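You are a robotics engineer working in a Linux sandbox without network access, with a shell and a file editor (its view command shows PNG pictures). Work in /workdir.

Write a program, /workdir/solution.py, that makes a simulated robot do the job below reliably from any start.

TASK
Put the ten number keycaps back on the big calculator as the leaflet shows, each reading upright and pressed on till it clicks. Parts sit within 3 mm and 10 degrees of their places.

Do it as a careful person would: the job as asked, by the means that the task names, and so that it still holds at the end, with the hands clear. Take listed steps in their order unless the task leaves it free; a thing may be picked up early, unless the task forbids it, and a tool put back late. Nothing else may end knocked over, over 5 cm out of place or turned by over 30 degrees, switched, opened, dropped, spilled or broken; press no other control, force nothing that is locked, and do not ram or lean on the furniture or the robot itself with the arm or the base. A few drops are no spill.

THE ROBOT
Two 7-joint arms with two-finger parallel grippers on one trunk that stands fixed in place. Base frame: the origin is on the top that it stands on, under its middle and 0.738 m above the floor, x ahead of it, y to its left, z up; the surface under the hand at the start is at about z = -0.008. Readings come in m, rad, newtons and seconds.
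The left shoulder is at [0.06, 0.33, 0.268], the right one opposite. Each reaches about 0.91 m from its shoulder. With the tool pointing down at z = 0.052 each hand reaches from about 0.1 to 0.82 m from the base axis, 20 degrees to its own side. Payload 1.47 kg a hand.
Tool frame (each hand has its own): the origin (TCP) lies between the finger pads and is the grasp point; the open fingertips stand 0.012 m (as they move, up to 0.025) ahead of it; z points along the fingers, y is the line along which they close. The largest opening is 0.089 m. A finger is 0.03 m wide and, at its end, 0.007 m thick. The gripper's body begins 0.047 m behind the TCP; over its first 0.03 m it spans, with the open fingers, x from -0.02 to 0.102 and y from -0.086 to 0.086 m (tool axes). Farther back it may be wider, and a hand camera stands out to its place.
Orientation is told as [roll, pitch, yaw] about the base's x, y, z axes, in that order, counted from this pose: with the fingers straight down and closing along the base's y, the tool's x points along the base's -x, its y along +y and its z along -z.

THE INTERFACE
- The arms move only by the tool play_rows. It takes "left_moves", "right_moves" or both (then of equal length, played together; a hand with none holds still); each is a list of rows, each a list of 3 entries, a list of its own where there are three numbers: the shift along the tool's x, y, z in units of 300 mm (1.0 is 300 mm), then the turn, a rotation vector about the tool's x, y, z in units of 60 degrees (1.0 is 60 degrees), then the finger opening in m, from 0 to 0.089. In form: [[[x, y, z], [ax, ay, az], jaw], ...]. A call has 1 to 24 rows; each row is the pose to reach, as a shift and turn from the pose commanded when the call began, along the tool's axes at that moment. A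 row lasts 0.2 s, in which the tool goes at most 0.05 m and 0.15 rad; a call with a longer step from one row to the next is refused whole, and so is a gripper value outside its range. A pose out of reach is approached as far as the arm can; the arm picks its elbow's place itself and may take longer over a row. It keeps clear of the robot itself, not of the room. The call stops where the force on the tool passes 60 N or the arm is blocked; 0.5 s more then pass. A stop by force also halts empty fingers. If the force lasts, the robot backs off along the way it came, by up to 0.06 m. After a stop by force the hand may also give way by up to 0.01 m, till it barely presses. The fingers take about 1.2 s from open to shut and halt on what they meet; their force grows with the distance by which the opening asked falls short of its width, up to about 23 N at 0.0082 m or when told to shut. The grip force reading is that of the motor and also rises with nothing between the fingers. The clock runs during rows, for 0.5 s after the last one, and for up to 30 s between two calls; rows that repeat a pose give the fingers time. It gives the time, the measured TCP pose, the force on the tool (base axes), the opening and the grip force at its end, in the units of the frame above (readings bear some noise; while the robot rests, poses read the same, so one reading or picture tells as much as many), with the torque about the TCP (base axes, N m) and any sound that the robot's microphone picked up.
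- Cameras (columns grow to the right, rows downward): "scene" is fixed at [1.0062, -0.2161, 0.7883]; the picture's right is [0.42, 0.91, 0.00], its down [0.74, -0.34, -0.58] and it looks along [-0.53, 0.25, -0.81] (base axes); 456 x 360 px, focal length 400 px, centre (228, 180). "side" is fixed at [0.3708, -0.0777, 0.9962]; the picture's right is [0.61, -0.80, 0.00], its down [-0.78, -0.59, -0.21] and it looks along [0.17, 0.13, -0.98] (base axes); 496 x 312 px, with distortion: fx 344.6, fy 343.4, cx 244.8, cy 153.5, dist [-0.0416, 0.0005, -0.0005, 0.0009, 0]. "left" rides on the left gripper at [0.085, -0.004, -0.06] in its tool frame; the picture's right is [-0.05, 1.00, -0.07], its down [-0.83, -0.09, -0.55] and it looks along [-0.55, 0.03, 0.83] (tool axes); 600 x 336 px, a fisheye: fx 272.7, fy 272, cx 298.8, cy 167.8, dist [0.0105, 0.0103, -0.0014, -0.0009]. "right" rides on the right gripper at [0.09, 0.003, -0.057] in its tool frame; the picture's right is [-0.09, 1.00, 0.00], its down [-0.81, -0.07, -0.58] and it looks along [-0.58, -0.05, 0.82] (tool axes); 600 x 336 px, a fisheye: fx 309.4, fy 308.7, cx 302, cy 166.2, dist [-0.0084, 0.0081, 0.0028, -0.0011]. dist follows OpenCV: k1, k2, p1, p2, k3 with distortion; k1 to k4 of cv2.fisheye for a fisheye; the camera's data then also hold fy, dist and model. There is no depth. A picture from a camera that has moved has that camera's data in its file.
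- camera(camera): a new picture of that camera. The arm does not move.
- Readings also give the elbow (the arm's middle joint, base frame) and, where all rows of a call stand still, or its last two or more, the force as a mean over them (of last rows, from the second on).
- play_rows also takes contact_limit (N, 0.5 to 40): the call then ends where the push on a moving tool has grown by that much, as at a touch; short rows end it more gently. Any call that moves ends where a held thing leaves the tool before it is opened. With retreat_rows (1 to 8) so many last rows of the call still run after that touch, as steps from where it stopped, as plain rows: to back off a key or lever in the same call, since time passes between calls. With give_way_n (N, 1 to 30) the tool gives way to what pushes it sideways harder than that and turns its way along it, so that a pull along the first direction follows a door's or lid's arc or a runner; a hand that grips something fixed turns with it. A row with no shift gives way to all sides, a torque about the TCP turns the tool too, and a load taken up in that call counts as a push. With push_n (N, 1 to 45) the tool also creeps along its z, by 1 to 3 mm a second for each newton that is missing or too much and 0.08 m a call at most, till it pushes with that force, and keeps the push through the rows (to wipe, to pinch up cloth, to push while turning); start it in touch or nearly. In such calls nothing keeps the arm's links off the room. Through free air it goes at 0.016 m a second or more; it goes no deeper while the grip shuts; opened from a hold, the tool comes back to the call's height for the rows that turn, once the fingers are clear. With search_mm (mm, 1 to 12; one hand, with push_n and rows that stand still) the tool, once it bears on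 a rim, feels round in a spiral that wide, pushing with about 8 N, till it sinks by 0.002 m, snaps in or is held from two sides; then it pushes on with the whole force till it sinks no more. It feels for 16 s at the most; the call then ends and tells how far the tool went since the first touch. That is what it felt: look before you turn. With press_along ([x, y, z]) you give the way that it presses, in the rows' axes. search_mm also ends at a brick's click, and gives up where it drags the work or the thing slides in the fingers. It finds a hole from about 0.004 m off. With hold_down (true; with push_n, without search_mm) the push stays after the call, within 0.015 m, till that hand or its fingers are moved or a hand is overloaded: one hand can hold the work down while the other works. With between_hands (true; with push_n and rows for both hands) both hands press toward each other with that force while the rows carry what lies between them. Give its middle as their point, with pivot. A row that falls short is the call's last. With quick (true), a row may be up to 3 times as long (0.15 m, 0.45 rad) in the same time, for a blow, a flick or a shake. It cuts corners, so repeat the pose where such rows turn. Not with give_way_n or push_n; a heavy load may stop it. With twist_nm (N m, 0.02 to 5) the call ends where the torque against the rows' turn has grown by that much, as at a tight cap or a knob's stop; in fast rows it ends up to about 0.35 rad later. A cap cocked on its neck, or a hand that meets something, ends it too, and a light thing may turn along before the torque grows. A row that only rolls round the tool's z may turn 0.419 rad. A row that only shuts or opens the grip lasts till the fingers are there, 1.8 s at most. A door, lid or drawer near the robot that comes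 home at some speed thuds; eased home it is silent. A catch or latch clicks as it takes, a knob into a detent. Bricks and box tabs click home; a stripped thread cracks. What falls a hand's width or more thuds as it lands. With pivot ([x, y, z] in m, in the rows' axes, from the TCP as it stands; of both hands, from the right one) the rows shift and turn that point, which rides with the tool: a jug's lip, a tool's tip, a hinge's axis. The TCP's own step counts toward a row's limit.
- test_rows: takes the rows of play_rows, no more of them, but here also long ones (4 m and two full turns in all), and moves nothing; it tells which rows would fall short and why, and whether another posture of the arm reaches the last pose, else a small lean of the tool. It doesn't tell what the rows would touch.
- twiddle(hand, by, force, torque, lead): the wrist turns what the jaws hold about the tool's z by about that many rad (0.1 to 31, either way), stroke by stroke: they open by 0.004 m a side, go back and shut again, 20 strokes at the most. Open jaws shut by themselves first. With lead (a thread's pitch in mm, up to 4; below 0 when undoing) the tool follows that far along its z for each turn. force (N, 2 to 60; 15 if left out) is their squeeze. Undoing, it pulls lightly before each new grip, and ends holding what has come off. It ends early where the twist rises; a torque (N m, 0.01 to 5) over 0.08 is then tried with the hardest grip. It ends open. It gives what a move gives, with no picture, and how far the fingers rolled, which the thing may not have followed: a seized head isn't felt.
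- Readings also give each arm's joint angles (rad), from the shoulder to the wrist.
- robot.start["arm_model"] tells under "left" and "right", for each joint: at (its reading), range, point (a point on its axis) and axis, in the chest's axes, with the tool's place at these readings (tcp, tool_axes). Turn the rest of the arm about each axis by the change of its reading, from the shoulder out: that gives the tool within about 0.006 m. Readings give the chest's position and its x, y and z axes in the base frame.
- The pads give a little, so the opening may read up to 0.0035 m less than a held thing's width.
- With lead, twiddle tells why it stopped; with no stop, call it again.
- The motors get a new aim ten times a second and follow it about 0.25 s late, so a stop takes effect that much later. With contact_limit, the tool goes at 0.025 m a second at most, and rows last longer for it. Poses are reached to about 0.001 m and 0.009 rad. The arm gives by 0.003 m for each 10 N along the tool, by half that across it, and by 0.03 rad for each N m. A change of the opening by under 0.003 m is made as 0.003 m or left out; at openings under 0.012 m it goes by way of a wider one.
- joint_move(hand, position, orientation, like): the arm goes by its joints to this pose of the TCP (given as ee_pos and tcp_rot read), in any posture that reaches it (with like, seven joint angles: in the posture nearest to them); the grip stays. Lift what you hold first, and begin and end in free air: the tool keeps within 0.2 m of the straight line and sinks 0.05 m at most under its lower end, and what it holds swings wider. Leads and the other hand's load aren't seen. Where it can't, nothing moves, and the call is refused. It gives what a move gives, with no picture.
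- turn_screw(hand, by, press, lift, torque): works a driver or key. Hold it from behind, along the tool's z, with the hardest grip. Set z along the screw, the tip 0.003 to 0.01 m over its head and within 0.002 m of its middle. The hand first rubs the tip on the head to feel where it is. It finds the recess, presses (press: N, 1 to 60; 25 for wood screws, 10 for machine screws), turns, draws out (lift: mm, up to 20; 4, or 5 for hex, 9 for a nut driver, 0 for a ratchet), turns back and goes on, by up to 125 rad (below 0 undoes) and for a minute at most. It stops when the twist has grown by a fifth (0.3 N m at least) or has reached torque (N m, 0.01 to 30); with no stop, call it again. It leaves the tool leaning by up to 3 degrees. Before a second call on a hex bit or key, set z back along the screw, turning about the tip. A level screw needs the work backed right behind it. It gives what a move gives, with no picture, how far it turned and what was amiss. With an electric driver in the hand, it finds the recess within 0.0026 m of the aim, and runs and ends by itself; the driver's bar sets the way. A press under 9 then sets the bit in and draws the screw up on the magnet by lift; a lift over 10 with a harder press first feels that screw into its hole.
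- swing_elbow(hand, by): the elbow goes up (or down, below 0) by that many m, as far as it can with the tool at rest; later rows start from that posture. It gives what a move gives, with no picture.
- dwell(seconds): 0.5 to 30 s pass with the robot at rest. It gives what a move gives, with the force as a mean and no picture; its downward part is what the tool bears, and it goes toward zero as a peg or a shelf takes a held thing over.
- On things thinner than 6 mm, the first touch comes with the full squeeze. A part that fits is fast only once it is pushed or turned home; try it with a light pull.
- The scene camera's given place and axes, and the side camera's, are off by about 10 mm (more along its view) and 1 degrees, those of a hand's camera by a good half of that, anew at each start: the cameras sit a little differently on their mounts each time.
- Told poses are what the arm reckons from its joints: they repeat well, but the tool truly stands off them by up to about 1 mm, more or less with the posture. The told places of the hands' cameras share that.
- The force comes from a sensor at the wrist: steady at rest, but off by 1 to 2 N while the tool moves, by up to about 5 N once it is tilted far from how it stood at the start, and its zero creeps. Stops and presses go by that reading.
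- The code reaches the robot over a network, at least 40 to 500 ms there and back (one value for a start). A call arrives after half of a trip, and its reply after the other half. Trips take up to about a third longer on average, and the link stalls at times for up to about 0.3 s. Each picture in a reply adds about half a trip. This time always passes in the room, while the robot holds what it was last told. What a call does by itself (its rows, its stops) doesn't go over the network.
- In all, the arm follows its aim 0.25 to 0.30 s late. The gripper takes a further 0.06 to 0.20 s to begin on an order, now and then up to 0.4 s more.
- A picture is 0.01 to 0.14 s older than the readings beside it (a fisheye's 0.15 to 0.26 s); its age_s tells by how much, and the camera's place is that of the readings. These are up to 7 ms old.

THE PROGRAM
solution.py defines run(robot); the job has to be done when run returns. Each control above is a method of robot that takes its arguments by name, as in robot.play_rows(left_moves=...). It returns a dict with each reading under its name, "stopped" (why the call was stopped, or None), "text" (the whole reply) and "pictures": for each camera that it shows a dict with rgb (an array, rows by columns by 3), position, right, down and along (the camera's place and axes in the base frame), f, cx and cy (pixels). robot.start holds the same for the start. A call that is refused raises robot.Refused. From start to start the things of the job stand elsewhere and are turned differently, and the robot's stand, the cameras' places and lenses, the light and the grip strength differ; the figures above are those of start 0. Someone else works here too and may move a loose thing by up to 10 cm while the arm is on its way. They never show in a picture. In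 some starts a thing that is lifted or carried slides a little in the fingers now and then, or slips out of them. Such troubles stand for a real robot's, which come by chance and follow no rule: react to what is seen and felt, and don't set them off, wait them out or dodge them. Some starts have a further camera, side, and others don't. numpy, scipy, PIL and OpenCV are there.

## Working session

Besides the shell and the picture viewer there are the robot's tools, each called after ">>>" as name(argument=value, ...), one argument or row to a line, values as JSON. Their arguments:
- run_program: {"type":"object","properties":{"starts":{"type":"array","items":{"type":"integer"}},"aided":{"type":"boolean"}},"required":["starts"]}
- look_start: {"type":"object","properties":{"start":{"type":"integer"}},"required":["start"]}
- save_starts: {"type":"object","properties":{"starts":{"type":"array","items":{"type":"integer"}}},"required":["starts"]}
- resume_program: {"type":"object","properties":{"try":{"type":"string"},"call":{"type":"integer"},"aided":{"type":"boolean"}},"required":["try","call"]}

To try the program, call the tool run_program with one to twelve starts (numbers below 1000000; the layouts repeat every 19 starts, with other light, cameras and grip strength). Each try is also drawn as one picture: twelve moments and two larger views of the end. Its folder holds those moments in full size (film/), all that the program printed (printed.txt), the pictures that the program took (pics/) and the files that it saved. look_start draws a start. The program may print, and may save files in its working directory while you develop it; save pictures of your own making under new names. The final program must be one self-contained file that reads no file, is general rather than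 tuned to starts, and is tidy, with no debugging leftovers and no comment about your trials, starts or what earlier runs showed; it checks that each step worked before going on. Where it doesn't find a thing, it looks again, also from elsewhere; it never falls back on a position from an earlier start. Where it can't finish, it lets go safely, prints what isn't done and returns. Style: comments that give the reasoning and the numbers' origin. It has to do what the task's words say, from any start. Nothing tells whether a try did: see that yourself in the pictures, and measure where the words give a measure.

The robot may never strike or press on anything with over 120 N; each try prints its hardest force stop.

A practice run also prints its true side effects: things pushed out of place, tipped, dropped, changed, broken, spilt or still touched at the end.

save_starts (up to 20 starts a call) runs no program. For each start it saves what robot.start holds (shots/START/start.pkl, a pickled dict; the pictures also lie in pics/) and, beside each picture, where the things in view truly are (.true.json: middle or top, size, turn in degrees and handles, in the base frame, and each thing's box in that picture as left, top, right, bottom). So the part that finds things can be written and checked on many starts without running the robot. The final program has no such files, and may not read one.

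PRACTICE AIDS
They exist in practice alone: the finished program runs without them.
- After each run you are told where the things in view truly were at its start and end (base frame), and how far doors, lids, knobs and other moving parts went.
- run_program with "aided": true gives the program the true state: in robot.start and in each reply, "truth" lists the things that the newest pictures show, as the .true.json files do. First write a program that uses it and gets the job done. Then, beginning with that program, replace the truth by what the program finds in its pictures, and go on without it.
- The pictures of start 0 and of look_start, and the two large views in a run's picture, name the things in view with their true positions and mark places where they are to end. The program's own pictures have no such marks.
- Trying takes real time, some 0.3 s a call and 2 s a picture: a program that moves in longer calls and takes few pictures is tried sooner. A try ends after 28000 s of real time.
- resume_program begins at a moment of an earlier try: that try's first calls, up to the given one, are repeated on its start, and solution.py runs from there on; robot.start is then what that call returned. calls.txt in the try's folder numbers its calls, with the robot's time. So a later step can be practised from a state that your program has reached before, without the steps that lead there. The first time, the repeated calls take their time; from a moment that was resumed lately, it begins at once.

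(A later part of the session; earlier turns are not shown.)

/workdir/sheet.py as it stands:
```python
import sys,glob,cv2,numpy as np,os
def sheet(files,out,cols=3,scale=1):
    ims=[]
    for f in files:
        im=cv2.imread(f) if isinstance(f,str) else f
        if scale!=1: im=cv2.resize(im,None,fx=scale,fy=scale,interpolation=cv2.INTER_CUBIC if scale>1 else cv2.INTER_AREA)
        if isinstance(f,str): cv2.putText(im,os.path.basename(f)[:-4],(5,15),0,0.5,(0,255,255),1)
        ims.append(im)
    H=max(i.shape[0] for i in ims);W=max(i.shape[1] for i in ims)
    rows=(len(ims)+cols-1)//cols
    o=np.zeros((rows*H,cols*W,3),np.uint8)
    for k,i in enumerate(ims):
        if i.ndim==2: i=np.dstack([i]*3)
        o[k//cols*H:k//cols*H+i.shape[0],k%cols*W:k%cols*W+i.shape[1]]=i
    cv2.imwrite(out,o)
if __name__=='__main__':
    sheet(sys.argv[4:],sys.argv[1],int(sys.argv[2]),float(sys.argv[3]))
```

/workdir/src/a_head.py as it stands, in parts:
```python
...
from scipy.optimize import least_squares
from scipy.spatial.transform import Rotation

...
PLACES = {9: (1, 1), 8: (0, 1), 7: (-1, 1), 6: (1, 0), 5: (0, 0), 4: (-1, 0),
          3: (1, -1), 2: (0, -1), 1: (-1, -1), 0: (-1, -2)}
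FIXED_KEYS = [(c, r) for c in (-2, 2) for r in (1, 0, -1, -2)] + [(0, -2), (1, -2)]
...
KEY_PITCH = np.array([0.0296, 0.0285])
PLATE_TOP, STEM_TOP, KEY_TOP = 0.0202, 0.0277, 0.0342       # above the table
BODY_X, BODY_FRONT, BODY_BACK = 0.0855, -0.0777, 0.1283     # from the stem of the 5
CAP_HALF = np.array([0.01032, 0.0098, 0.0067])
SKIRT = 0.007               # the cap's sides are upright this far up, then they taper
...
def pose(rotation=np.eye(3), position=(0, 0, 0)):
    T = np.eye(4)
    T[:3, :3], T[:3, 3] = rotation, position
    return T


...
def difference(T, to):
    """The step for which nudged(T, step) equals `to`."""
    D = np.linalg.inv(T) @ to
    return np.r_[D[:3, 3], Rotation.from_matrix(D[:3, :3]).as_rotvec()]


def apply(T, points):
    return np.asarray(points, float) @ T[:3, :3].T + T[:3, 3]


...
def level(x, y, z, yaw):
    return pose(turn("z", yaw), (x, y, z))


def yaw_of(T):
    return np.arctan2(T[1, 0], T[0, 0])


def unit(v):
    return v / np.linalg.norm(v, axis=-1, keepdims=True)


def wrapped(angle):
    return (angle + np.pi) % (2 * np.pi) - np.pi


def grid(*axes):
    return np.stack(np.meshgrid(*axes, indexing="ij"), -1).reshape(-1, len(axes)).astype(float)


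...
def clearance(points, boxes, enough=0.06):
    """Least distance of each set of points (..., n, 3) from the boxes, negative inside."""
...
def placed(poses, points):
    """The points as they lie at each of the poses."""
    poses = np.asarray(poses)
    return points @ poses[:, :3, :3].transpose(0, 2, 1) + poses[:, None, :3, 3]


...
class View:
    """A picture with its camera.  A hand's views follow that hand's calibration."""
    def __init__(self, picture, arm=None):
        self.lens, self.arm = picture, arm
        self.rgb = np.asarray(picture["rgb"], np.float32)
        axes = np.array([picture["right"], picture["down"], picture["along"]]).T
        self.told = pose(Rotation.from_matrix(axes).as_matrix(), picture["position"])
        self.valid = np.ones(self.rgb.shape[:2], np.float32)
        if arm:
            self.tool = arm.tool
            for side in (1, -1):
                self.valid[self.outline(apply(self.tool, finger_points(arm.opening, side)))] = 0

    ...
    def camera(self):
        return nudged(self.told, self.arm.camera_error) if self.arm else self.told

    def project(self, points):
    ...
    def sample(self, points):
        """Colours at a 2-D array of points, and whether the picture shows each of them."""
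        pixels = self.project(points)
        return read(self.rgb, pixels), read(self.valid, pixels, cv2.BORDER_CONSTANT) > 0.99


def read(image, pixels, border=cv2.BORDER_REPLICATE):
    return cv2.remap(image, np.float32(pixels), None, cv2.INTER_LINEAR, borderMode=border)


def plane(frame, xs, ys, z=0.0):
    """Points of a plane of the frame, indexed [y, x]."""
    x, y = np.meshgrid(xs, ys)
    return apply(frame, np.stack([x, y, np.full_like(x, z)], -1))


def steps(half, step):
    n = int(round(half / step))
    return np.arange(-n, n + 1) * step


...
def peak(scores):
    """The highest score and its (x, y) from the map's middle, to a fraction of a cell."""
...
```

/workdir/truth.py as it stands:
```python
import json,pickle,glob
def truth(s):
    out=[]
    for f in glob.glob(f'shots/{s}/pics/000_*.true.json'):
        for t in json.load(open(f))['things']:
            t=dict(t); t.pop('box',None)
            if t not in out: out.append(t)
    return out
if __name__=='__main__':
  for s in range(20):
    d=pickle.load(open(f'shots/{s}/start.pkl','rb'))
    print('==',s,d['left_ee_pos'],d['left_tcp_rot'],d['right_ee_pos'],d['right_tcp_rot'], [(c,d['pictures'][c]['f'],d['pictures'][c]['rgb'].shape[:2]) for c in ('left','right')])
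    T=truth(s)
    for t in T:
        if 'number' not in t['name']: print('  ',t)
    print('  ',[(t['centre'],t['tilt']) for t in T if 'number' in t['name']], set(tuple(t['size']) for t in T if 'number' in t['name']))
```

```bash
cd /workdir && cat > src/c_edges.py <<'E'
# ---------------------------------------------------------------- fitting shapes to pictures

def block(low, high):
    return grid(*zip(low, high))


def edges_of(corners, spacing, shade=1):
    """Marks along a convex body's edges.  Each holds its point, the edge's direction, the
    normals of its two faces, and the shade: 1 if the body is paler than its ground, else -1."""
    hull, marks = ConvexHull(corners), []
    for face, others in enumerate(hull.neighbors):
        for k, other in enumerate(others):
            first, second = hull.equations[[face, other], :3]
            if face < other and first @ second < 0.999:
                a, b = corners[np.delete(hull.simplices[face], k)]
                n = max(1, round(np.linalg.norm(b - a) / spacing))
                marks += [[a + (b - a) * (i + 0.7) / (n + 0.4), unit(b - a), first, second,
                           [shade] * 3] for i in range(n)]
    return np.array(marks)


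def seen_edges(view, marks, poses):
    """For each pose and mark: its pixel, the outward normal there, whether it shows, and the
    shade to expect inside (0 at a crease, where either face may be the paler one)."""
    poses = np.asarray(poses)
    points, along, first, second, shade = marks.transpose(1, 0, 2)
    toward_eye = placed(np.linalg.inv(poses), view.camera[None, :3, 3]) - points
    front = [(toward_eye * normal).sum(-1) > 0 for normal in (first, second)]
    on_outline = front[0] != front[1]
    crease = front[0] & front[1] & ((first * second).sum(-1) < 0.7)
    pixels, ahead, outside = (view.project(placed(poses, points + 0.001 * offset))
                              for offset in (0, along, first + second))
    normals = unit((ahead - pixels)[..., ::-1] * [1, -1])
    normals *= np.where(((outside - pixels) * normals).sum(-1, keepdims=True) < 0, -1, 1)
    shows = (on_outline | crease) & (read(view.valid, pixels, cv2.BORDER_CONSTANT) > 0.99)
    return pixels, normals, shows, on_outline * shade[:, 0]


def edge_strength(view, pixels, normals, shade, width=0.8):
    """Colour contrast across an edge.  It counts little if the wrong side is the paler one."""
    change = read(view.tones, pixels - width * normals) - read(view.tones, pixels + width * normals)
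    return np.linalg.norm(change, axis=-1) * np.where(shade * change[..., 3] < 0, 0.25, 1)


def edge_support(views, marks, poses, width=1.0):
    """For each pose, roughly the share of its visible edges that the pictures bear out."""
    total = count = 0
    for view in views:
        pixels, normals, shows, shade = seen_edges(view, marks, poses)
        strength = edge_strength(view, pixels, normals, shade, width)
        sideways = edge_strength(view, pixels, normals[..., ::-1] * [1, -1], 0, width)
        strength = np.maximum(0, strength - sideways)
        weight = shows * np.where(shade == 0, 0.5, 1)
        total += (weight * strength / (strength + 1.5)).sum(1)
        count += weight.sum(1)
    return total / (count + 1e-9)


def find_edges(view, marks, T, reach, hidden_by=()):
    """Search `reach` pixels to both sides of each mark.  Returns the marks' points, and the
    pixel, normal and weight of the edge found for each."""
    pixels, normals, shows, shade = (a[0] for a in seen_edges(view, marks, [T]))
    points = apply(T, marks[:, 0])
    rays = unit(view.camera[:3, 3] - points)[:, None] * np.arange(0.004, 0.07, 0.004)[:, None]
    shows &= clearance(points[:, None] + rays, hidden_by, 0.002) > 0.001
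    offsets = steps(reach, 0.25)
    strength = edge_strength(view, pixels[:, None] + offsets[:, None] * normals[:, None],
                             normals[:, None], shade[:, None])
    strength = ndimage.gaussian_filter1d(strength, 2, axis=1, mode="nearest")
    is_peak = strength == ndimage.maximum_filter1d(strength, 3, axis=1, mode="constant", cval=99)
    best = (is_peak * strength * np.exp(-(offsets / reach) ** 2)).argmax(1)
    height = (is_peak * strength)[np.arange(len(best)), best]
    found = marks[:, 0], pixels + offsets[best, None] * normals, normals, height / (height + 1.5)
    return [a[shows] for a in found]


def fit_edges(views, marks, place, x, spread, reaches, hidden_by=()):
    """Adjust the numbers x, known to about `spread`, until the marks at pose place(x) lie on
    the pictures' edges.  Returns x and the share of marks that end within a pixel of one."""
    first, spread = np.array(x, float), np.array(spread)

    def offsets(x):
        T = place(x)
        return np.concatenate([((view.project(apply(T, points)) - pixels) * normals).sum(1)
                               for view, (points, pixels, normals, _) in zip(views, found)])

    def misses(x):
        # The logarithm keeps edges of other things from pulling on the fit.
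        off = offsets(x) / tolerance
        return np.r_[weights * np.sign(off) * np.sqrt(np.log1p(off * off)), (x - first) / spread]

    for reach in reaches:
        found = [find_edges(view, marks, place(x), reach, hidden_by) for view in views]
        weights, tolerance = np.concatenate([f[3] for f in found]), reach / 4
        x = least_squares(misses, x, x_scale=spread, max_nfev=8).x
    on_edge = (np.abs(offsets(x)) < 1) & (weights > 0.25)
    return x, on_edge.sum() / max(len(on_edge), 12)


E
cat > src/d_desk.py <<'E'
# ---------------------------------------------------------------- the calculator

def key_centre(column, row):
    return np.r_[KEY_PITCH * [column, row], 0]


def scaled(T, scale):
    return T @ np.diag([scale, scale, scale, 1])


def calculator_drawing(step):
    """The calculator from above in its rough colours, and the x and y of the pixels."""
    xs, ys = np.arange(-BODY_X, BODY_X, step), np.arange(BODY_FRONT, BODY_BACK, step)
    picture = np.full((len(ys), len(xs), 3), (200, 185, 160), np.float32)
    patches = [(PLATE_LOW, PLATE_HIGH, (35, 35, 35)),
               ((-0.074, 0.058), (0.074, 0.116), (50, 50, 50)),         # frame of the display
               ((-0.068, 0.062), (0.068, 0.096), (180, 195, 160))]
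    special = {(-2, 1): (210, 80, 70), (-2, 0): (210, 80, 70),          # AC and C
               (0, -2): (210, 200, 180), (1, -2): (210, 200, 180)}      # 00 and the point
    patches += [(key_centre(*key) - CAP_HALF, key_centre(*key) + CAP_HALF,
                 special.get(key, (75, 75, 75))) for key in FIXED_KEYS]
    for low, high, colour in patches:
        picture[np.ix_((low[1] < ys) & (ys < high[1]), (low[0] < xs) & (xs < high[0]))] = colour
    return cv2.GaussianBlur(picture, (0, 0), 0.8), xs, ys


def match_calculator(view, guess, reach, angles, step, scales=(1.0,)):
    """Best match of the drawing near a guessed pose: (score, pose with its scale)."""
    drawing, xs, ys = calculator_drawing(step)
    n = int(reach / step)
    xs, ys = (a[0] + np.arange(-n, len(a) + n) * step for a in (xs, ys))
    matches = []
    for angle, scale in itertools.product(angles, scales):
        T = scaled(guess @ level(0, 0, 0, angle), scale)
        colours, shows = view.sample(plane(T, xs, ys, STEM_TOP))
        colours[~shows] = 100
        score, at = peak(cv2.matchTemplate(colours, drawing, cv2.TM_CCOEFF_NORMED))
        matches.append((score, T @ level(*at * step, 0, 0)))
    return max(matches, key=lambda match: match[0])


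E
python3 - <<'E'
s=open('src/a_head.py').read()
s=s.replace('from scipy.spatial.transform','from scipy.spatial import ConvexHull\nfrom scipy.spatial.transform')
s=s.replace('CAP_HALF = ','PLATE_LOW, PLATE_HIGH = (-0.0755, -0.0715), (0.0755, 0.042)  # the black plate under the keys\nCAP_HALF = ',1)
s=s.replace('''        axes = np.array([picture["right"]''','''        # Square roots give edges in shade their due.  The least of red, green and blue tells
        # pale things from the coloured table and trays.
        smooth = cv2.GaussianBlur(self.rgb, (0, 0), 0.6)
        self.tones = np.sqrt(np.dstack([smooth, smooth.min(2)]) + 16)
        axes = np.array([picture["right"]''')
open('src/a_head.py','w').write(s)
E
cat > dev.py <<'E'
import glob,pickle,types,time,sys
exec(compile(''.join(open(f).read() for f in sorted(glob.glob('/workdir/src/[a-y]_*.py'))),'/workdir/all.py','exec'))
open('/workdir/all.py','w').write(''.join(open(f).read() for f in sorted(glob.glob('/workdir/src/[a-y]_*.py'))))
from sheet import sheet
np.set_printoptions(precision=3,suppress=True,linewidth=170)
DATA=sorted(glob.glob('/workdir/runs/01[34]_*/log.pkl'))
DIG=[4,9,1,6,0,7,2,5,8,3]
def load(f):
    d=pickle.load(open(f,'rb')); arms={s:types.SimpleNamespace(camera_error=np.zeros(6),side=s) for s in ('left','right')}
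    vs=[]
    for p in d['log']:
        a=arms[p['side']]; a.tool=p['tool']; a.opening=p['opening']; v=View(p,a); v.tag=p['tag']; vs.append(v)
    return d['start'],arms,vs
def true_keypad(truth):
    c=[t for t in truth if 'big desk' in t['name']][0]; s=(c['size'][0]+c['size'][1])/(.171+.206)
    return level(*c['centre'][:2],c['foot_top_z'][0],np.radians(c['yaw']))@pose(position=(0,-.0253*s,0)),s
def bgr(x): return np.ascontiguousarray(np.clip(x,0,255).astype(np.uint8)[...,::-1])
def overlay(v,marks,T,k=3,crop=None):
    im=cv2.resize(bgr(v.rgb),None,fx=k,fy=k,interpolation=cv2.INTER_CUBIC)
    px,n,sh,sd=(a[0] for a in seen_edges(v,marks,[T]))
    for p,s in zip(px[sh],sd[sh]): cv2.circle(im,tuple(np.int32(((p+.5)*k-.5).round())),1,(0,0,255) if s else (255,0,255),-1)
    if crop: im=cv2.getRectSubPix(im,(crop*k,crop*k),tuple(np.round(px.mean(0)*k).astype(float)))
    return im
E
cat > t7.py <<'E'
from dev import *
from truth import truth
for s in range(20):
    d=pickle.load(open(f'shots/{s}/start.pkl','rb')); K,sc=true_keypad(truth(s)); out=[];t=time.time()
    for c,p in d['pictures'].items():
        score,T=match_calculator(View(p),level(.42,0,-.006,0),.42,np.arange(0,6.28,.13),.005)
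        out.append((c,round(float(score),2),int(np.linalg.norm((T-K)[:2,3])*1000),int(np.degrees(wrapped(yaw_of(T)-yaw_of(K))))))
    print(s,out,round(time.time()-t,1))
for f in DATA:
    st,arms,vs=load(f);K,sc=true_keypad(st['truth']);out=[]
    for v in vs:
        if v.tag=='survey':
            score,T=match_calculator(v,level(.42,0,-.006,0),.42,np.arange(0,6.28,.13),.005)
            out.append((round(float(score),2),int(np.linalg.norm((T-K)[:2,3])*1000),int(np.degrees(wrapped(yaw_of(T)-yaw_of(K))))))
    print(f,out)
E
python3 t7.py
```

```text
0 [('scene', 0.59, 379, 92), ('right', 0.68, 5, -4), ('left', 0.64, 477, -88), ('side', 0.63, 461, 77)] 1.5
1 [('scene', 0.59, 294, 98), ('right', 0.65, 8, -1), ('left', 0.69, 6, -1), ('side', 0.64, 383, 6)] 1.6
2 [('scene', 0.6, 333, 117), ('right', 0.61, 476, 132), ('left', 0.66, 0, 3), ('side', 0.7, 10, -4)] 1.5
3 [('scene', 0.6, 483, 125), ('right', 0.69, 6, 4), ('left', 0.69, 3, -3), ('side', 0.68, 4, -3)] 1.5
4 [('scene', 0.58, 223, -165), ('right', 0.65, 12, -1), ('left', 0.65, 433, 95), ('side', 0.65, 12, -1)] 1.5
5 [('scene', 0.7, 19, 0), ('right', 0.64, 554, -97), ('left', 0.61, 348, 44), ('side', 0.66, 317, 165)] 1.4
6 [('scene', 0.6, 277, 177), ('right', 0.68, 325, -93), ('left', 0.62, 518, 85), ('side', 0.65, 8, -3)] 1.5
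7 [('scene', 0.6, 276, 55), ('right', 0.63, 435, -55), ('left', 0.64, 469, -130), ('side', 0.65, 8, 3)] 1.5
8 [('scene', 0.63, 343, -171), ('right', 0.63, 482, -171), ('left', 0.66, 529, -74), ('side', 0.73, 5, 0)] 1.5
9 [('scene', 0.64, 396, -73), ('right', 0.62, 476, 167), ('left', 0.64, 312, 68), ('side', 0.69, 14, 1)] 1.6
10 [('scene', 0.63, 300, 140), ('right', 0.65, 573, 72), ('left', 0.66, 9, -3), ('side', 0.64, 328, -56)] 1.5
11 [('scene', 0.61, 331, 129), ('right', 0.67, 13, 0), ('left', 0.66, 624, 0), ('side', 0.67, 3, 0)] 1.5
12 [('scene', 0.64, 342, 176), ('right', 0.62, 393, 2), ('left', 0.61, 479, 69), ('side', 0.67, 9, 2)] 1.5
13 [('scene', 0.63, 311, 156), ('right', 0.69, 14, 4), ('left', 0.67, 538, -84), ('side', 0.62, 10, -2)] 1.5
14 [('scene', 0.61, 424, -11), ('right', 0.63, 749, -4), ('left', 0.62, 610, -101), ('side', 0.66, 334, -145)] 1.4
15 [('scene', 0.61, 313, 59), ('right', 0.64, 550, 121), ('left', 0.64, 421, 0), ('side', 0.75, 8, 0)] 1.5
16 [('scene', 0.65, 457, 139), ('right', 0.65, 16, 2), ('left', 0.66, 426, 69), ('side', 0.73, 24, 2)] 1.5
17 [('scene', 0.59, 361, 178), ('right', 0.65, 6, -2), ('left', 0.7, 1, -2), ('side', 0.68, 18, -2)] 1.5
18 [('scene', 0.62, 321, 49), ('right', 0.61, 15, -2), ('left', 0.65, 536, 119), ('side', 0.71, 5, -2)] 1.5
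19 [('scene', 0.56, 11, -4), ('right', 0.66, 2, -4), ('left', 0.66, 525, 122), ('side', 0.63, 6, 3)] 1.5
/workdir/runs/013_start26/log.pkl [(0.64, 4, -3), (0.6, 473, -26), (0.68, 520, 3), (0.61, 321, -85)]
/workdir/runs/013_start34/log.pkl [(0.74, 2, 0), (0.61, 482, -30), (0.71, 2, 0), (0.6, 531, 113)]
/workdir/runs/014_start12/log.pkl [(0.65, 5, -4), (0.5, 235, 114), (0.62, 388, -4), (0.67, 444, -108)]
/workdir/runs/014_start15/log.pkl [(0.7, 2, 0), (0.6, 618, 66), (0.74, 7, 0), (0.59, 333, 113)]
/workdir/runs/014_start19/log.pkl [(0.64, 489, 174), (0.66, 524, -177), (0.6, 285, 85)]
/workdir/runs/014_start5/log.pkl [(0.65, 8, 0), (0.58, 501, 74), (0.66, 7, 0), (0.66, 515, -67)]
/workdir/runs/014_start8/log.pkl [(0.69, 3, 0), (0.65, 378, 166), (0.72, 2, 0), (0.69, 9, 0)]
/workdir/runs/014_start9/log.pkl [(0.73, 3, 1), (0.53, 392, 23), (0.7, 12, 1), (0.62, 12, 1)]
```

```bash
cd /workdir && cat > t8.py <<'E'
from dev import *
ims=[]
for f in DATA[1:5]:
    st,arms,vs=load(f);K,sc=true_keypad(st['truth'])
    v=[v for v in vs if v.tag=='cal'][4]
    score,T=match_calculator(v,K,.02,steps(.06,.02),.002,1+steps(.1,.02))
    c,_=v.sample(plane(T,np.arange(-.1,.1,.0005),np.arange(-.09,.15,.0005),STEM_TOP)); ims.append(bgr(c)[::-1]); print(score,np.linalg.norm(T[:3,0]),sc)
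d,xs,ys=calculator_drawing(.0005); im=np.zeros((480,400,3)); im[25:25+d.shape[0],29:29+d.shape[1]]=d
sheet(ims+[bgr(im)[::-1]],'v/a.png',5)
E
python3 t8.py
```

```text
0.7556275 1.02 1.0
0.71412283 1.06 0.9893899204244032
0.70820796 1.06 1.0
0.69405013 0.98 0.9522546419098142
```

View /workdir/v/a.png

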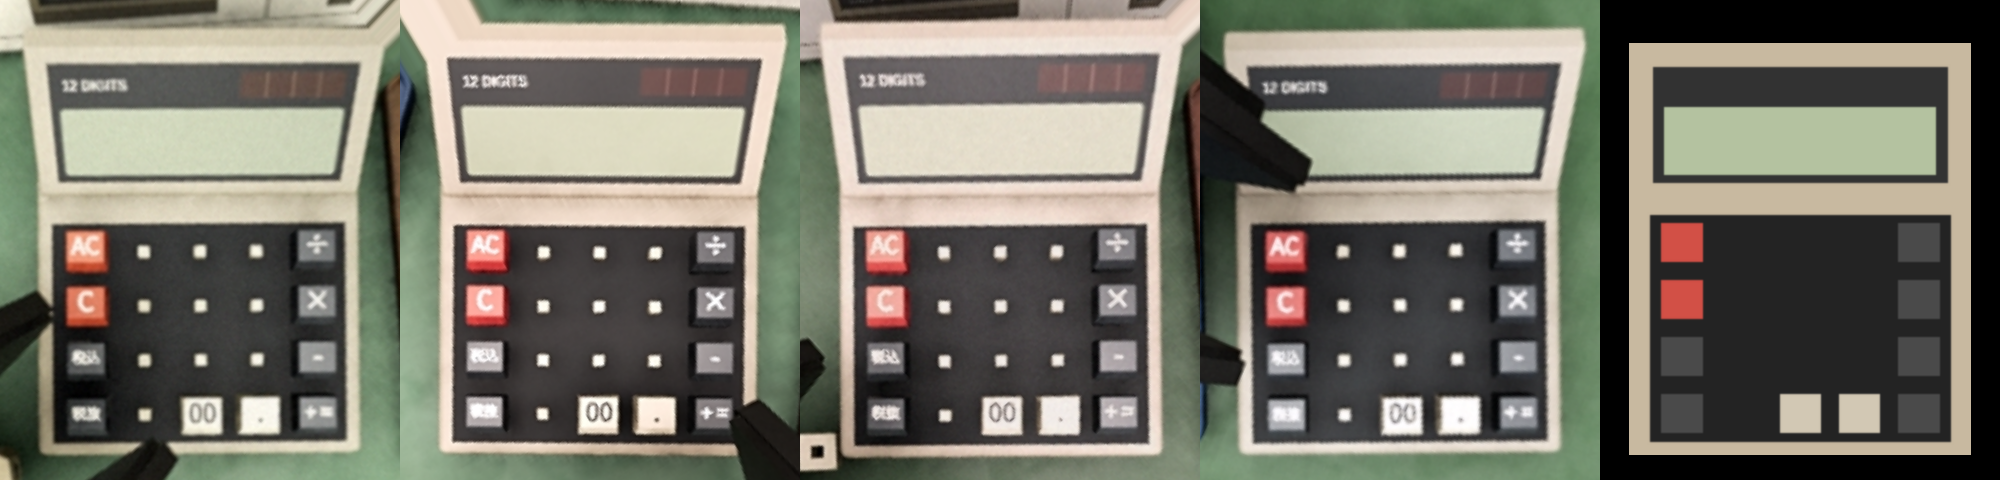

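```bash
cd /workdir && cat > src/d_desk.py <<'E'
# ---------------------------------------------------------------- the calculator

def key_centre(column, row):
    return np.r_[KEY_PITCH * [column, row], 0]


def scaled(T, scale):
    return T @ np.diag([scale, scale, scale, 1])


def keypad_features(colours, step):
    """Brightness and redness of a view from above, without anything broader than a key."""
    red, green, blue = np.moveaxis(np.sqrt(colours), -1, 0)
    features = np.dstack([(red + green + blue) / 3, 1.5 * np.maximum(0, red - green)])
    return features - cv2.GaussianBlur(features, (0, 0), 0.014 / step)


def match_keypad(view, guess, reach, angles, step, scales=(1.0,), filled=()):
    """Best match of a drawing of the keypad near a guessed pose: (score, pose with scale)."""
    xs, ys = np.arange(-BODY_X, BODY_X, step), np.arange(BODY_FRONT, DISPLAY_FRONT, step)
    cream, black, grey, red = (200, 190, 170), (35, 35, 35), (110, 110, 110), (230, 110, 100)
    keys = dict.fromkeys(FIXED_KEYS, grey) | dict.fromkeys([(-2, 1), (-2, 0)], red)
    keys |= dict.fromkeys([(0, -2), (1, -2)] + [PLACES[digit] for digit in filled], cream)
    patches = [((PLATE_LOW + PLATE_HIGH) / 2, (PLATE_HIGH - PLATE_LOW) / 2, black)]
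    patches += [(key_centre(*key), [STEM_HALF] * 2, cream) for key in PLACES.values()]
    patches += [(key_centre(*key), CAP_HALF, colour) for key, colour in keys.items()]
    drawing = np.full((len(ys), len(xs), 3), cream, np.float32)
    for middle, half, colour in patches:
        x, y = (np.clip((half[k] - np.abs(a - middle[k])) / step + 0.5, 0, 1)
                for k, a in enumerate((xs, ys)))
        drawing += np.outer(y, x)[..., None] * (colour - drawing)
    drawing = keypad_features(drawing, step)
    n = int(reach / step)
    xs, ys = (a[0] + np.arange(-n, len(a) + n) * step for a in (xs, ys))
    matches = []
    for angle, scale in itertools.product(angles, scales):
        T = scaled(guess @ level(0, 0, 0, angle), scale)
        colours, shows = view.sample(plane(T, xs, ys, (PLATE_TOP + STEM_TOP) / 2))
        features = keypad_features(colours, step) * shows[..., None]
        # A floor under the picture's energy keeps blank parts from matching by chance.
        energy = cv2.matchTemplate(features ** 2 + 0.1, np.ones_like(drawing), cv2.TM_CCORR)
        score, at = peak(cv2.matchTemplate(features, drawing, cv2.TM_CCORR) / np.sqrt(energy))
        matches.append((score / np.linalg.norm(drawing), T @ level(*at * step, 0, 0)))
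    return max(matches, key=lambda match: match[0])


E
python3 - <<'E'
s=open('src/a_head.py').read()
a=s.index('BODY_X, BODY_FRONT'); b=s.index('CAP_HALF =')
s=s[:a]+'''STEM_HALF = 0.0026
# From the stem of the 5: the case, and the black plate under the keys.
BODY_X, BODY_FRONT, DISPLAY_FRONT, BODY_BACK = 0.0855, -0.0777, 0.056, 0.1283
PLATE_LOW, PLATE_HIGH = np.array([-0.0785, -0.073, 0.0198]), np.array([0.0785, 0.0445, PLATE_TOP])
'''+s[b:]
open('src/a_head.py','w').write(s)
E
sed -i 's/match_calculator/match_keypad/g; s/\.13),\.005/.1),.004/' t7.py t8.py; python3 --version; python3 t7.py
```

```text
Python 3.13.15
0 [('scene', 0.37, 8, 89), ('right', 0.43, 7, -1), ('left', 0.34, 6, -1), ('side', 0.37, 212, -1)] 3.1
1 [('scene', 0.44, 17, 1), ('right', 0.47, 4, 1), ('left', 0.58, 1, 1), ('side', 0.45, 7, 1)] 3.2
2 [('scene', 0.43, 21, -1), ('right', 0.33, 6, -1), ('left', 0.46, 4, -1), ('side', 0.58, 9, -1)] 3.1
3 [('scene', 0.37, 15, -3), ('right', 0.56, 6, 1), ('left', 0.46, 6, 1), ('side', 0.51, 3, 1)] 3.0
4 [('scene', 0.37, 19, 2), ('right', 0.39, 11, 2), ('left', 0.41, 437, 48), ('side', 0.62, 8, -2)] 3.2
5 [('scene', 0.45, 17, 0), ('right', 0.35, 385, 84), ('left', 0.36, 13, 0), ('side', 0.44, 17, 0)] 3.0
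6 [('scene', 0.44, 26, 0), ('right', 0.44, 2, 0), ('left', 0.37, 480, 0), ('side', 0.73, 5, 0)] 3.2
7 [('scene', 0.42, 43, 179), ('right', 0.34, 11, 3), ('left', 0.34, 495, -128), ('side', 0.67, 10, 3)] 3.4
8 [('scene', 0.47, 8, 0), ('right', 0.34, 400, 118), ('left', 0.48, 5, 0), ('side', 0.51, 5, 0)] 3.1
9 [('scene', 0.35, 422, -76), ('right', 0.4, 506, 55), ('left', 0.42, 6, -2), ('side', 0.59, 11, -2)] 3.0
10 [('scene', 0.39, 20, 0), ('right', 0.42, 11, 0), ('left', 0.67, 4, 0), ('side', 0.44, 12, 0)] 3.1
11 [('scene', 0.36, 8, -2), ('right', 0.38, 8, -2), ('left', 0.49, 6, -2), ('side', 0.65, 1, -2)] 3.1
12 [('scene', 0.4, 6, -2), ('right', 0.4, 399, 77), ('left', 0.34, 128, -2), ('side', 0.64, 8, -2)] 3.2
13 [('scene', 0.39, 18, 1), ('right', 0.49, 12, 1), ('left', 0.62, 3, 1), ('side', 0.68, 10, 1)] 3.1
14 [('scene', 0.36, 27, -90), ('right', 0.36, 443, 91), ('left', 0.39, 454, -90), ('side', 0.66, 9, 0)] 3.3
15 [('scene', 0.57, 21, 0), ('right', 0.35, 8, 0), ('left', 0.38, 59, 0), ('side', 0.72, 8, 0)] 3.0
16 [('scene', 0.37, 271, 7), ('right', 0.36, 185, 7), ('left', 0.36, 299, -83), ('side', 0.39, 27, 2)] 3.1
17 [('scene', 0.41, 18, 0), ('right', 0.45, 3, 0), ('left', 0.52, 3, 0), ('side', 0.6, 17, 0)] 3.1
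18 [('scene', 0.46, 25, -2), ('right', 0.37, 22, -2), ('left', 0.37, 2, -2), ('side', 0.51, 6, -2)] 3.3
19 [('scene', 0.34, 21, 89), ('right', 0.4, 0, -1), ('left', 0.5, 3, -1), ('side', 0.37, 12, 89)] 3.2
/workdir/runs/013_start26/log.pkl [(0.6, 6, 3), (0.43, 7, -2), (0.46, 3, 3), (0.35, 616, 93)]
/workdir/runs/013_start34/log.pkl [(0.76, 1, 0), (0.42, 3, 0), (0.75, 1, 0), (0.33, 31, -178)]
/workdir/runs/014_start12/log.pkl [(0.64, 7, -2), (0.39, 15, -2), (0.39, 4, -2), (0.45, 8, -2)]
/workdir/runs/014_start15/log.pkl [(0.62, 3, 0), (0.41, 8, 0), (0.69, 9, 0), (0.34, 140, 89)]
/workdir/runs/014_start19/log.pkl [(0.38, 4, -1), (0.27, 154, -92), (0.38, 221, -1)]
/workdir/runs/014_start5/log.pkl [(0.43, 9, 0), (0.32, 486, -12), (0.55, 6, 0), (0.36, 500, 106)]
/workdir/runs/014_start8/log.pkl [(0.55, 4, 0), (0.52, 6, 0), (0.71, 1, 0), (0.57, 13, 0)]
/workdir/runs/014_start9/log.pkl [(0.58, 1, -2), (0.43, 8, -2), (0.6, 13, -2), (0.5, 13, -2)]
```

```bash
cd /workdir && cat >> src/d_desk.py <<'E'
def keypad_marks(filled=()):
    """Edges of the black plate and of the bare stems."""
    stem = block([-STEM_HALF, -STEM_HALF, PLATE_TOP], [STEM_HALF, STEM_HALF, STEM_TOP])
    stems = np.vstack([edges_of(stem + key_centre(*key), 0.0026) for key in PLACES.values()])
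    bare = np.repeat([digit not in filled for digit in PLACES], len(stems) // len(PLACES))
    # A stem's foot fades into the plate's shade, so only its top is used.
    return np.vstack([edges_of(block(PLATE_LOW, PLATE_HIGH), 0.005, -1),
                      stems[bare & (stems[:, 0, 2] > STEM_TOP - 1e-6)]])


def calibrate(arm, views, guess):
    """Find how the arm's camera really sits, from views of the keypad from several sides.
    Returns the keypad's pose as this arm reckons it, its scale, and how well all fits."""
    def place(x):
        arm.camera_error = x[5:]
        return scaled(guess @ level(*x[:4]), 1 + x[4])

    def misses(x):
        points = apply(place(x), corners)
        return np.r_[np.ravel([view.project(points) for view in views] - matched) / 3, x / spread]

    # The camera's told place is off by about 5 mm and 0.01 rad.
    x, spread = np.zeros(11), np.array([0.02, 0.02, 0.01, 0.1, 0.04] + [0.005] * 3 + [0.01] * 3)
    corners = block(PLATE_LOW, PLATE_HIGH)
    matches = [match_keypad(view, guess, 0.02, steps(0.09, 0.03), 0.003, 1 + steps(0.12, 0.03))[1]
               for view in views]
    matched = np.array([view.project(apply(T, corners)) for view, T in zip(views, matches)])
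    x = least_squares(misses, x, x_scale=spread, loss="soft_l1").x
    x, share = fit_edges(views, keypad_marks(), place, x, spread, (7, 5, 4, 3, 2, 2))
    place(x)
    return guess @ level(*x[:4]), 1 + x[4], share


E
cat > t8.py <<'E'
from dev import *
import dev
cal={};G=[]
for f in DATA:
    st,arms,vs=load(f);K,sc=true_keypad(st['truth'])
    for side,a in arms.items():
        V=[v for v in vs if v.tag=='cal' and v.arm is a];t=time.time()
        T,s,share=calibrate(a,V,K@level(.005,-.004,.004,.03))
        cal[f,side]=(a.camera_error,T,s)
        d=difference(K,T)
        # free geometry
        M=keypad_marks(); found=[find_edges(v,M,scaled(T,s),2) for v in V]; e0=a.camera_error.copy()
        def res(x):
            a.camera_error=e0+x[5:11]; out=[]
            for v,(P,px,n,w) in zip(V,found):
                P=P.copy(); st_=P[:,2]>.025; c=np.round(P[:,:2]/KEY_PITCH)
                P[st_,:2]=(c*(KEY_PITCH+[0,x[11]])+(P[:,:2]-c*KEY_PITCH)*(1+x[12:14]/STEM_HALF))[st_]
                u=(P[:,:2]-PLATE_LOW[:2])/(PLATE_HIGH-PLATE_LOW)[:2]
                low=P[:,2]<PLATE_TOP-1e-5
                P[~st_,:2]+=((1-u)*x[14:16]+u*x[16:18])[~st_]; P[~st_&~low,2]+=x[18];P[low,2]+=x[19]
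                out.append(w*((v.project(apply(scaled(T@level(*x[:4]),s+x[4]),P))-px)*n).sum(1))
            return np.concatenate(out)
        r=least_squares(res,np.zeros(20),x_scale=1e-3,loss='cauchy',f_scale=.3);G.append(r.x[11:]*1000)
        print(f[14:-8],side,len(V),'off',(d[:3]*1000).round(1),round(np.degrees(d[5]),1),'s',round(s,3),round(s+r.x[4],3),round(sc,3),'share',round(share,2),(e0*1000).round(1),round(np.median(np.abs(r.fun)),2),round(time.time()-t,1))
        a.camera_error=e0
pickle.dump(cal,open('cal.pkl','wb'))
print(np.median(G,0),np.std(G,0))
sheet([overlay(v,M,scaled(T,s),2) for v in V[:4]],'v/a.png',2,.8)
E
python3 t8.py
```

```text
013_start26 left 6 off [-0.4  0.6  0.7] 0.7 s 1.012 1.013 1.045 share 0.78 [ 0.2  3.3  1.5 -9.9  5.9 -8.5] 0.12 1.3
013_start26 right 6 off [0.1 0.1 0.8] -0.3 s 1.014 1.021 1.045 share 0.71 [-0.8 -4.5 14.9  1.4  3.2 17.2] 0.11 1.2
013_start34 left 6 off [-1.1  0.2  0.1] -0.1 s 0.97 0.969 1.0 share 0.78 [ -0.5   1.    2.9   0.3   1.7 -11.4] 0.09 1.4
013_start34 right 6 off [-1.7  0.6  0. ] -0.9 s 0.979 0.971 1.0 share 0.82 [ 1.1 -5.8  9.8 -5.1  0.6 -0.4] 0.11 1.2
014_start12 left 6 off [0.7 0.7 0.2] -0.2 s 0.972 0.964 0.989 share 0.83 [-5.3 -2.8 11.4 -5.9 -0.2 -2.4] 0.11 1.2
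014_start12 right 6 off [0.7 0.2 0.7] -0.4 s 0.964 0.963 0.989 share 0.83 [ -5.3  -0.6 -14.8   5.7   6.   -1. ] 0.09 1.2
014_start15 left 6 off [-0.6  0.   0. ] -0.3 s 0.978 0.972 1.0 share 0.81 [ 2.9 -2.1 12.6 -3.9 -8.8 -5.9] 0.11 1.2
014_start15 right 6 off [-0.8 -0.6  1.5] 0.0 s 0.963 0.965 1.0 share 0.72 [ 3.4 -1.6 10.6  4.4  5.  -1.6] 0.08 1.2
014_start19 left 6 off [-0.3  0.4  1.5] -0.2 s 0.926 0.922 0.952 share 0.82 [-2.4  0.1  3.8 -6.4  1.3 -4.8] 0.1 1.2
014_start19 right 6 off [-0.4  0.8  1.8] 0.4 s 0.922 0.925 0.952 share 0.8 [ -0.2   1.4  -3.7 -10.4   9.4  -5.2] 0.09 1.2
014_start5 left 6 off [-0.3  0.9  1.5] 0.9 s 0.944 0.941 0.971 share 0.83 [-2.4 -6.5  3.2  1.7 -5.8 -4.6] 0.11 1.3
014_start5 right 6 off [-0.3  0.8  0.3] 0.3 s 0.95 0.943 0.971 share 0.86 [ 2.3  0.7  7.2 -9.4  7.4 -5.3] 0.11 1.2
014_start8 left 6 off [0.3 0.6 0.8] 0.3 s 0.961 0.957 0.984 share 0.81 [  2.5  -2.5  -3.3 -12.   -0.   -5.4] 0.11 1.2
014_start8 right 6 off [0.  0.5 0.8] 0.3 s 0.951 0.954 0.984 share 0.75 [  1.3  -5.4   9.3 -12.8  -7.8  -0.4] 0.09 1.2
014_start9 left 6 off [-0.1  0.9  1.8] 0.1 s 0.939 0.943 0.976 share 0.79 [-2.8 -2.6 10.9 -6.1  3.  -2. ] 0.12 1.1
014_start9 right 6 off [0.5 0.7 0.6] -0.1 s 0.954 0.948 0.976 share 0.8 [ 1.7  7.8 12.7 -6.3  9.8  3.8] 0.11 1.2
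[ 0.04   0.656  0.659 -0.426 -0.099  0.451  0.121  0.446  0.92 ] [0.034 0.121 0.1   0.143 0.135 0.168 0.133 0.109 0.232]
```

View /workdir/v/a.png

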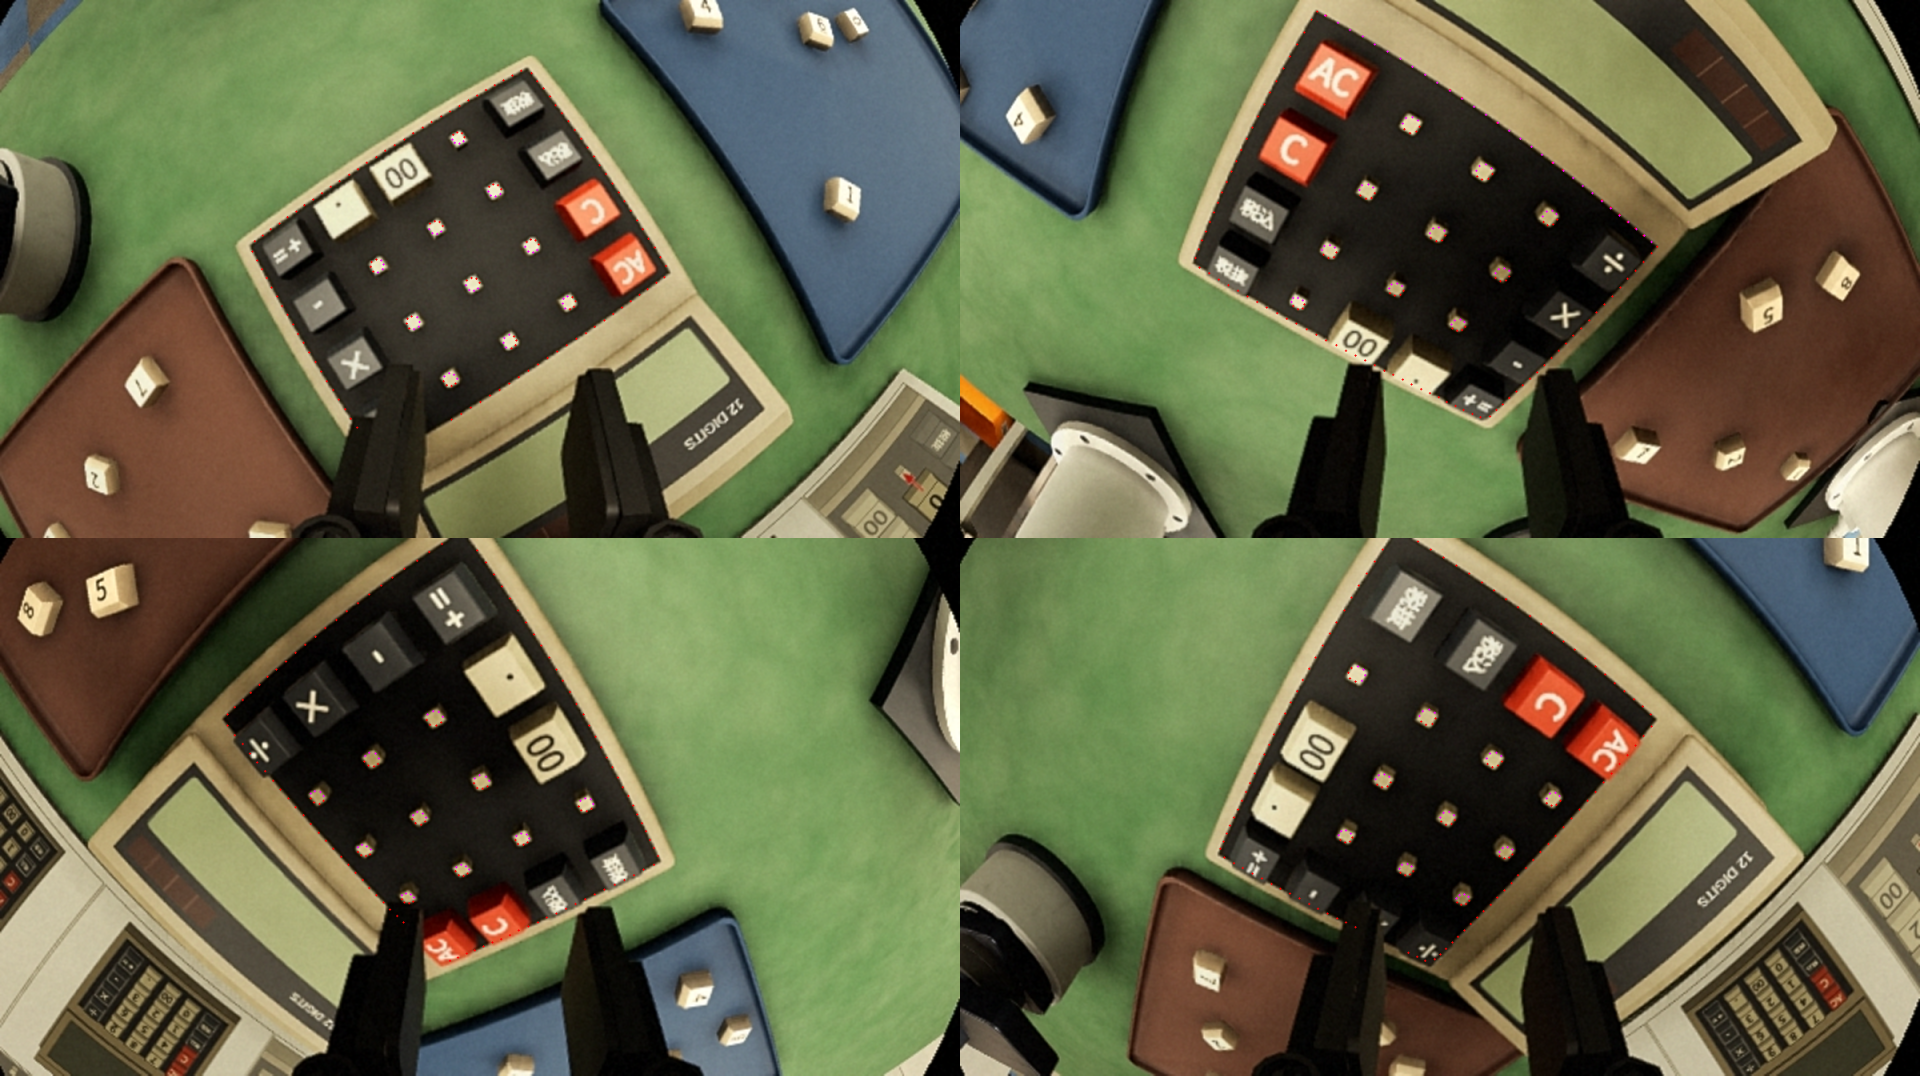

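```bash
cd /workdir && sed -i "s/V=\[v for v in vs if v.tag=='cal' and v.arm is a\];t=time.time()/V=[v for v in vs if v.tag=='cal' and v.arm is a];t=time.time()/" t8.py && python3 - <<'E'
s=open('/workdir/t8.py').read()
s=s.replace("        cal[f,side]","""        M=keypad_marks()
        V=[v for v in vs if v.arm is a and seen_edges(v,M,[T])[2].sum()>100]
        def place(x):
            a.camera_error=x[5:]; return scaled(T@level(*x[:4]),s+x[4])
        x,share=fit_edges(V,M,place,np.r_[np.zeros(5),a.camera_error],[.02,.02,.01,.1,.04]+[.005]*3+[.01]*3,(5,4,3,2,2)); place(x); T=T@level(*x[:4]); s+=x[4]
        cal[f,side]""")
open('/workdir/t8.py','w').write(s)
s=open('/workdir/src/a_head.py').read()
s=s.replace("STEM_HALF = 0.0026","STEM_HALF = 0.0032").replace("np.array([-0.0785, -0.073, 0.0198]), np.array([0.0785, 0.0445, PLATE_TOP])","np.array([-0.0789, -0.0731, 0.0201]), np.array([0.0789, 0.0446, PLATE_TOP])").replace('0.0202, 0.0277','0.0202, 0.0272')
open('/workdir/src/a_head.py','w').write(s)
E
python3 t8.py; ls runs/011_start15 runs/011_start15/film
```

```text
013_start26 left 17 off [-0.3  0.7  1.1] 0.4 s 1.017 1.017 1.045 share 0.91 [ 0.8  4.4 -0.4 -6.   3.  -4.2] 0.17 2.0
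013_start26 right 10 off [-0.2  0.2  1.6] 0.5 s 1.009 1.012 1.045 share 0.85 [-0.2 -2.8 14.3  7.5  1.   0.3] 0.19 2.0
013_start34 left 8 off [-1.   0.3  0.3] -0.4 s 0.974 0.975 1.0 share 0.96 [-0.5  1.9  0.8  3.6  1.  -5.1] 0.13 1.4
013_start34 right 18 off [-1.8  0.4  0.5] -0.4 s 0.975 0.974 1.0 share 0.91 [ 0.7 -5.3  9.3 -3.6  1.9 -9.4] 0.19 1.9
014_start12 left 13 off [0.6 0.6 0.7] -0.4 s 0.965 0.963 0.989 share 0.93 [-4.4 -2.3 11.8 -4.3 -3.7 -1. ] 0.2 1.7
014_start12 right 13 off [0.7 0.2 1. ] -0.3 s 0.963 0.964 0.989 share 0.95 [ -5.    0.1 -15.9   7.8   4.4  -3.1] 0.16 1.7
014_start15 left 7 off [-0.6 -0.1  0.3] -0.6 s 0.971 0.97 1.0 share 0.95 [ 3.  -1.5 13.  -1.8 -9.6 -0.6] 0.09 1.4
014_start15 right 16 off [-0.6 -0.6  1.3] -0.5 s 0.97 0.973 1.0 share 0.87 [ 3.2 -1.1  8.1  6.2  6.1  7.6] 0.14 2.0
014_start19 left 12 off [-0.4  0.4  1.5] -0.2 s 0.928 0.927 0.952 share 0.95 [-1.7  0.8  2.4 -3.8 -1.7 -5.8] 0.15 1.6
014_start19 right 7 off [-0.3  0.8  1.9] 0.1 s 0.92 0.921 0.952 share 0.96 [ 0.8  2.1 -4.1 -7.2  5.  -0.7] 0.14 1.3
014_start5 left 11 off [-0.1  0.9  1.6] 0.3 s 0.945 0.943 0.971 share 0.92 [ -1.4  -5.9   2.2   4.4 -10.5   4.1] 0.17 1.6
014_start5 right 10 off [-0.3  0.7  0.7] 0.3 s 0.944 0.943 0.971 share 0.94 [ 2.   1.   7.3 -8.6  9.3 -5.4] 0.14 1.6
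014_start8 left 14 off [0.4 0.6 1.2] 0.2 s 0.96 0.96 0.984 share 0.94 [ 2.2 -1.5 -4.4 -7.8  1.2 -2.2] 0.16 1.6
014_start8 right 11 off [0.2 0.5 1.3] 0.2 s 0.954 0.957 0.984 share 0.89 [ 1.1 -3.7  6.9 -6.4 -6.5  1.4] 0.17 1.7
014_start9 left 15 off [-0.2  1.   1.3] 0.2 s 0.949 0.951 0.976 share 0.94 [-2.3 -2.5  8.3 -5.5  0.7 -4.7] 0.14 1.7
014_start9 right 14 off [0.4 0.7 0.8] 0.2 s 0.951 0.95 0.976 share 0.93 [ 2.   7.8 12.5 -6.6  8.6 -1.5] 0.18 1.6
[ 0.036  0.095  0.071 -0.025  0.026  0.05   0.002 -0.023  0.107] [0.021 0.127 0.122 0.135 0.142 0.157 0.133 0.082 0.146]
runs/011_start15:
calls.txt
film
film.png
pics
printed.txt
solution.py

runs/011_start15/film:
00_0s.png
01_23s.png
02_39s.png
03_60s.png
04_83s.png
05_99s.png
06_123s.png
07_145s.png
08_181s.png
09_225s.png
10_264s.png
11_314s.png
```

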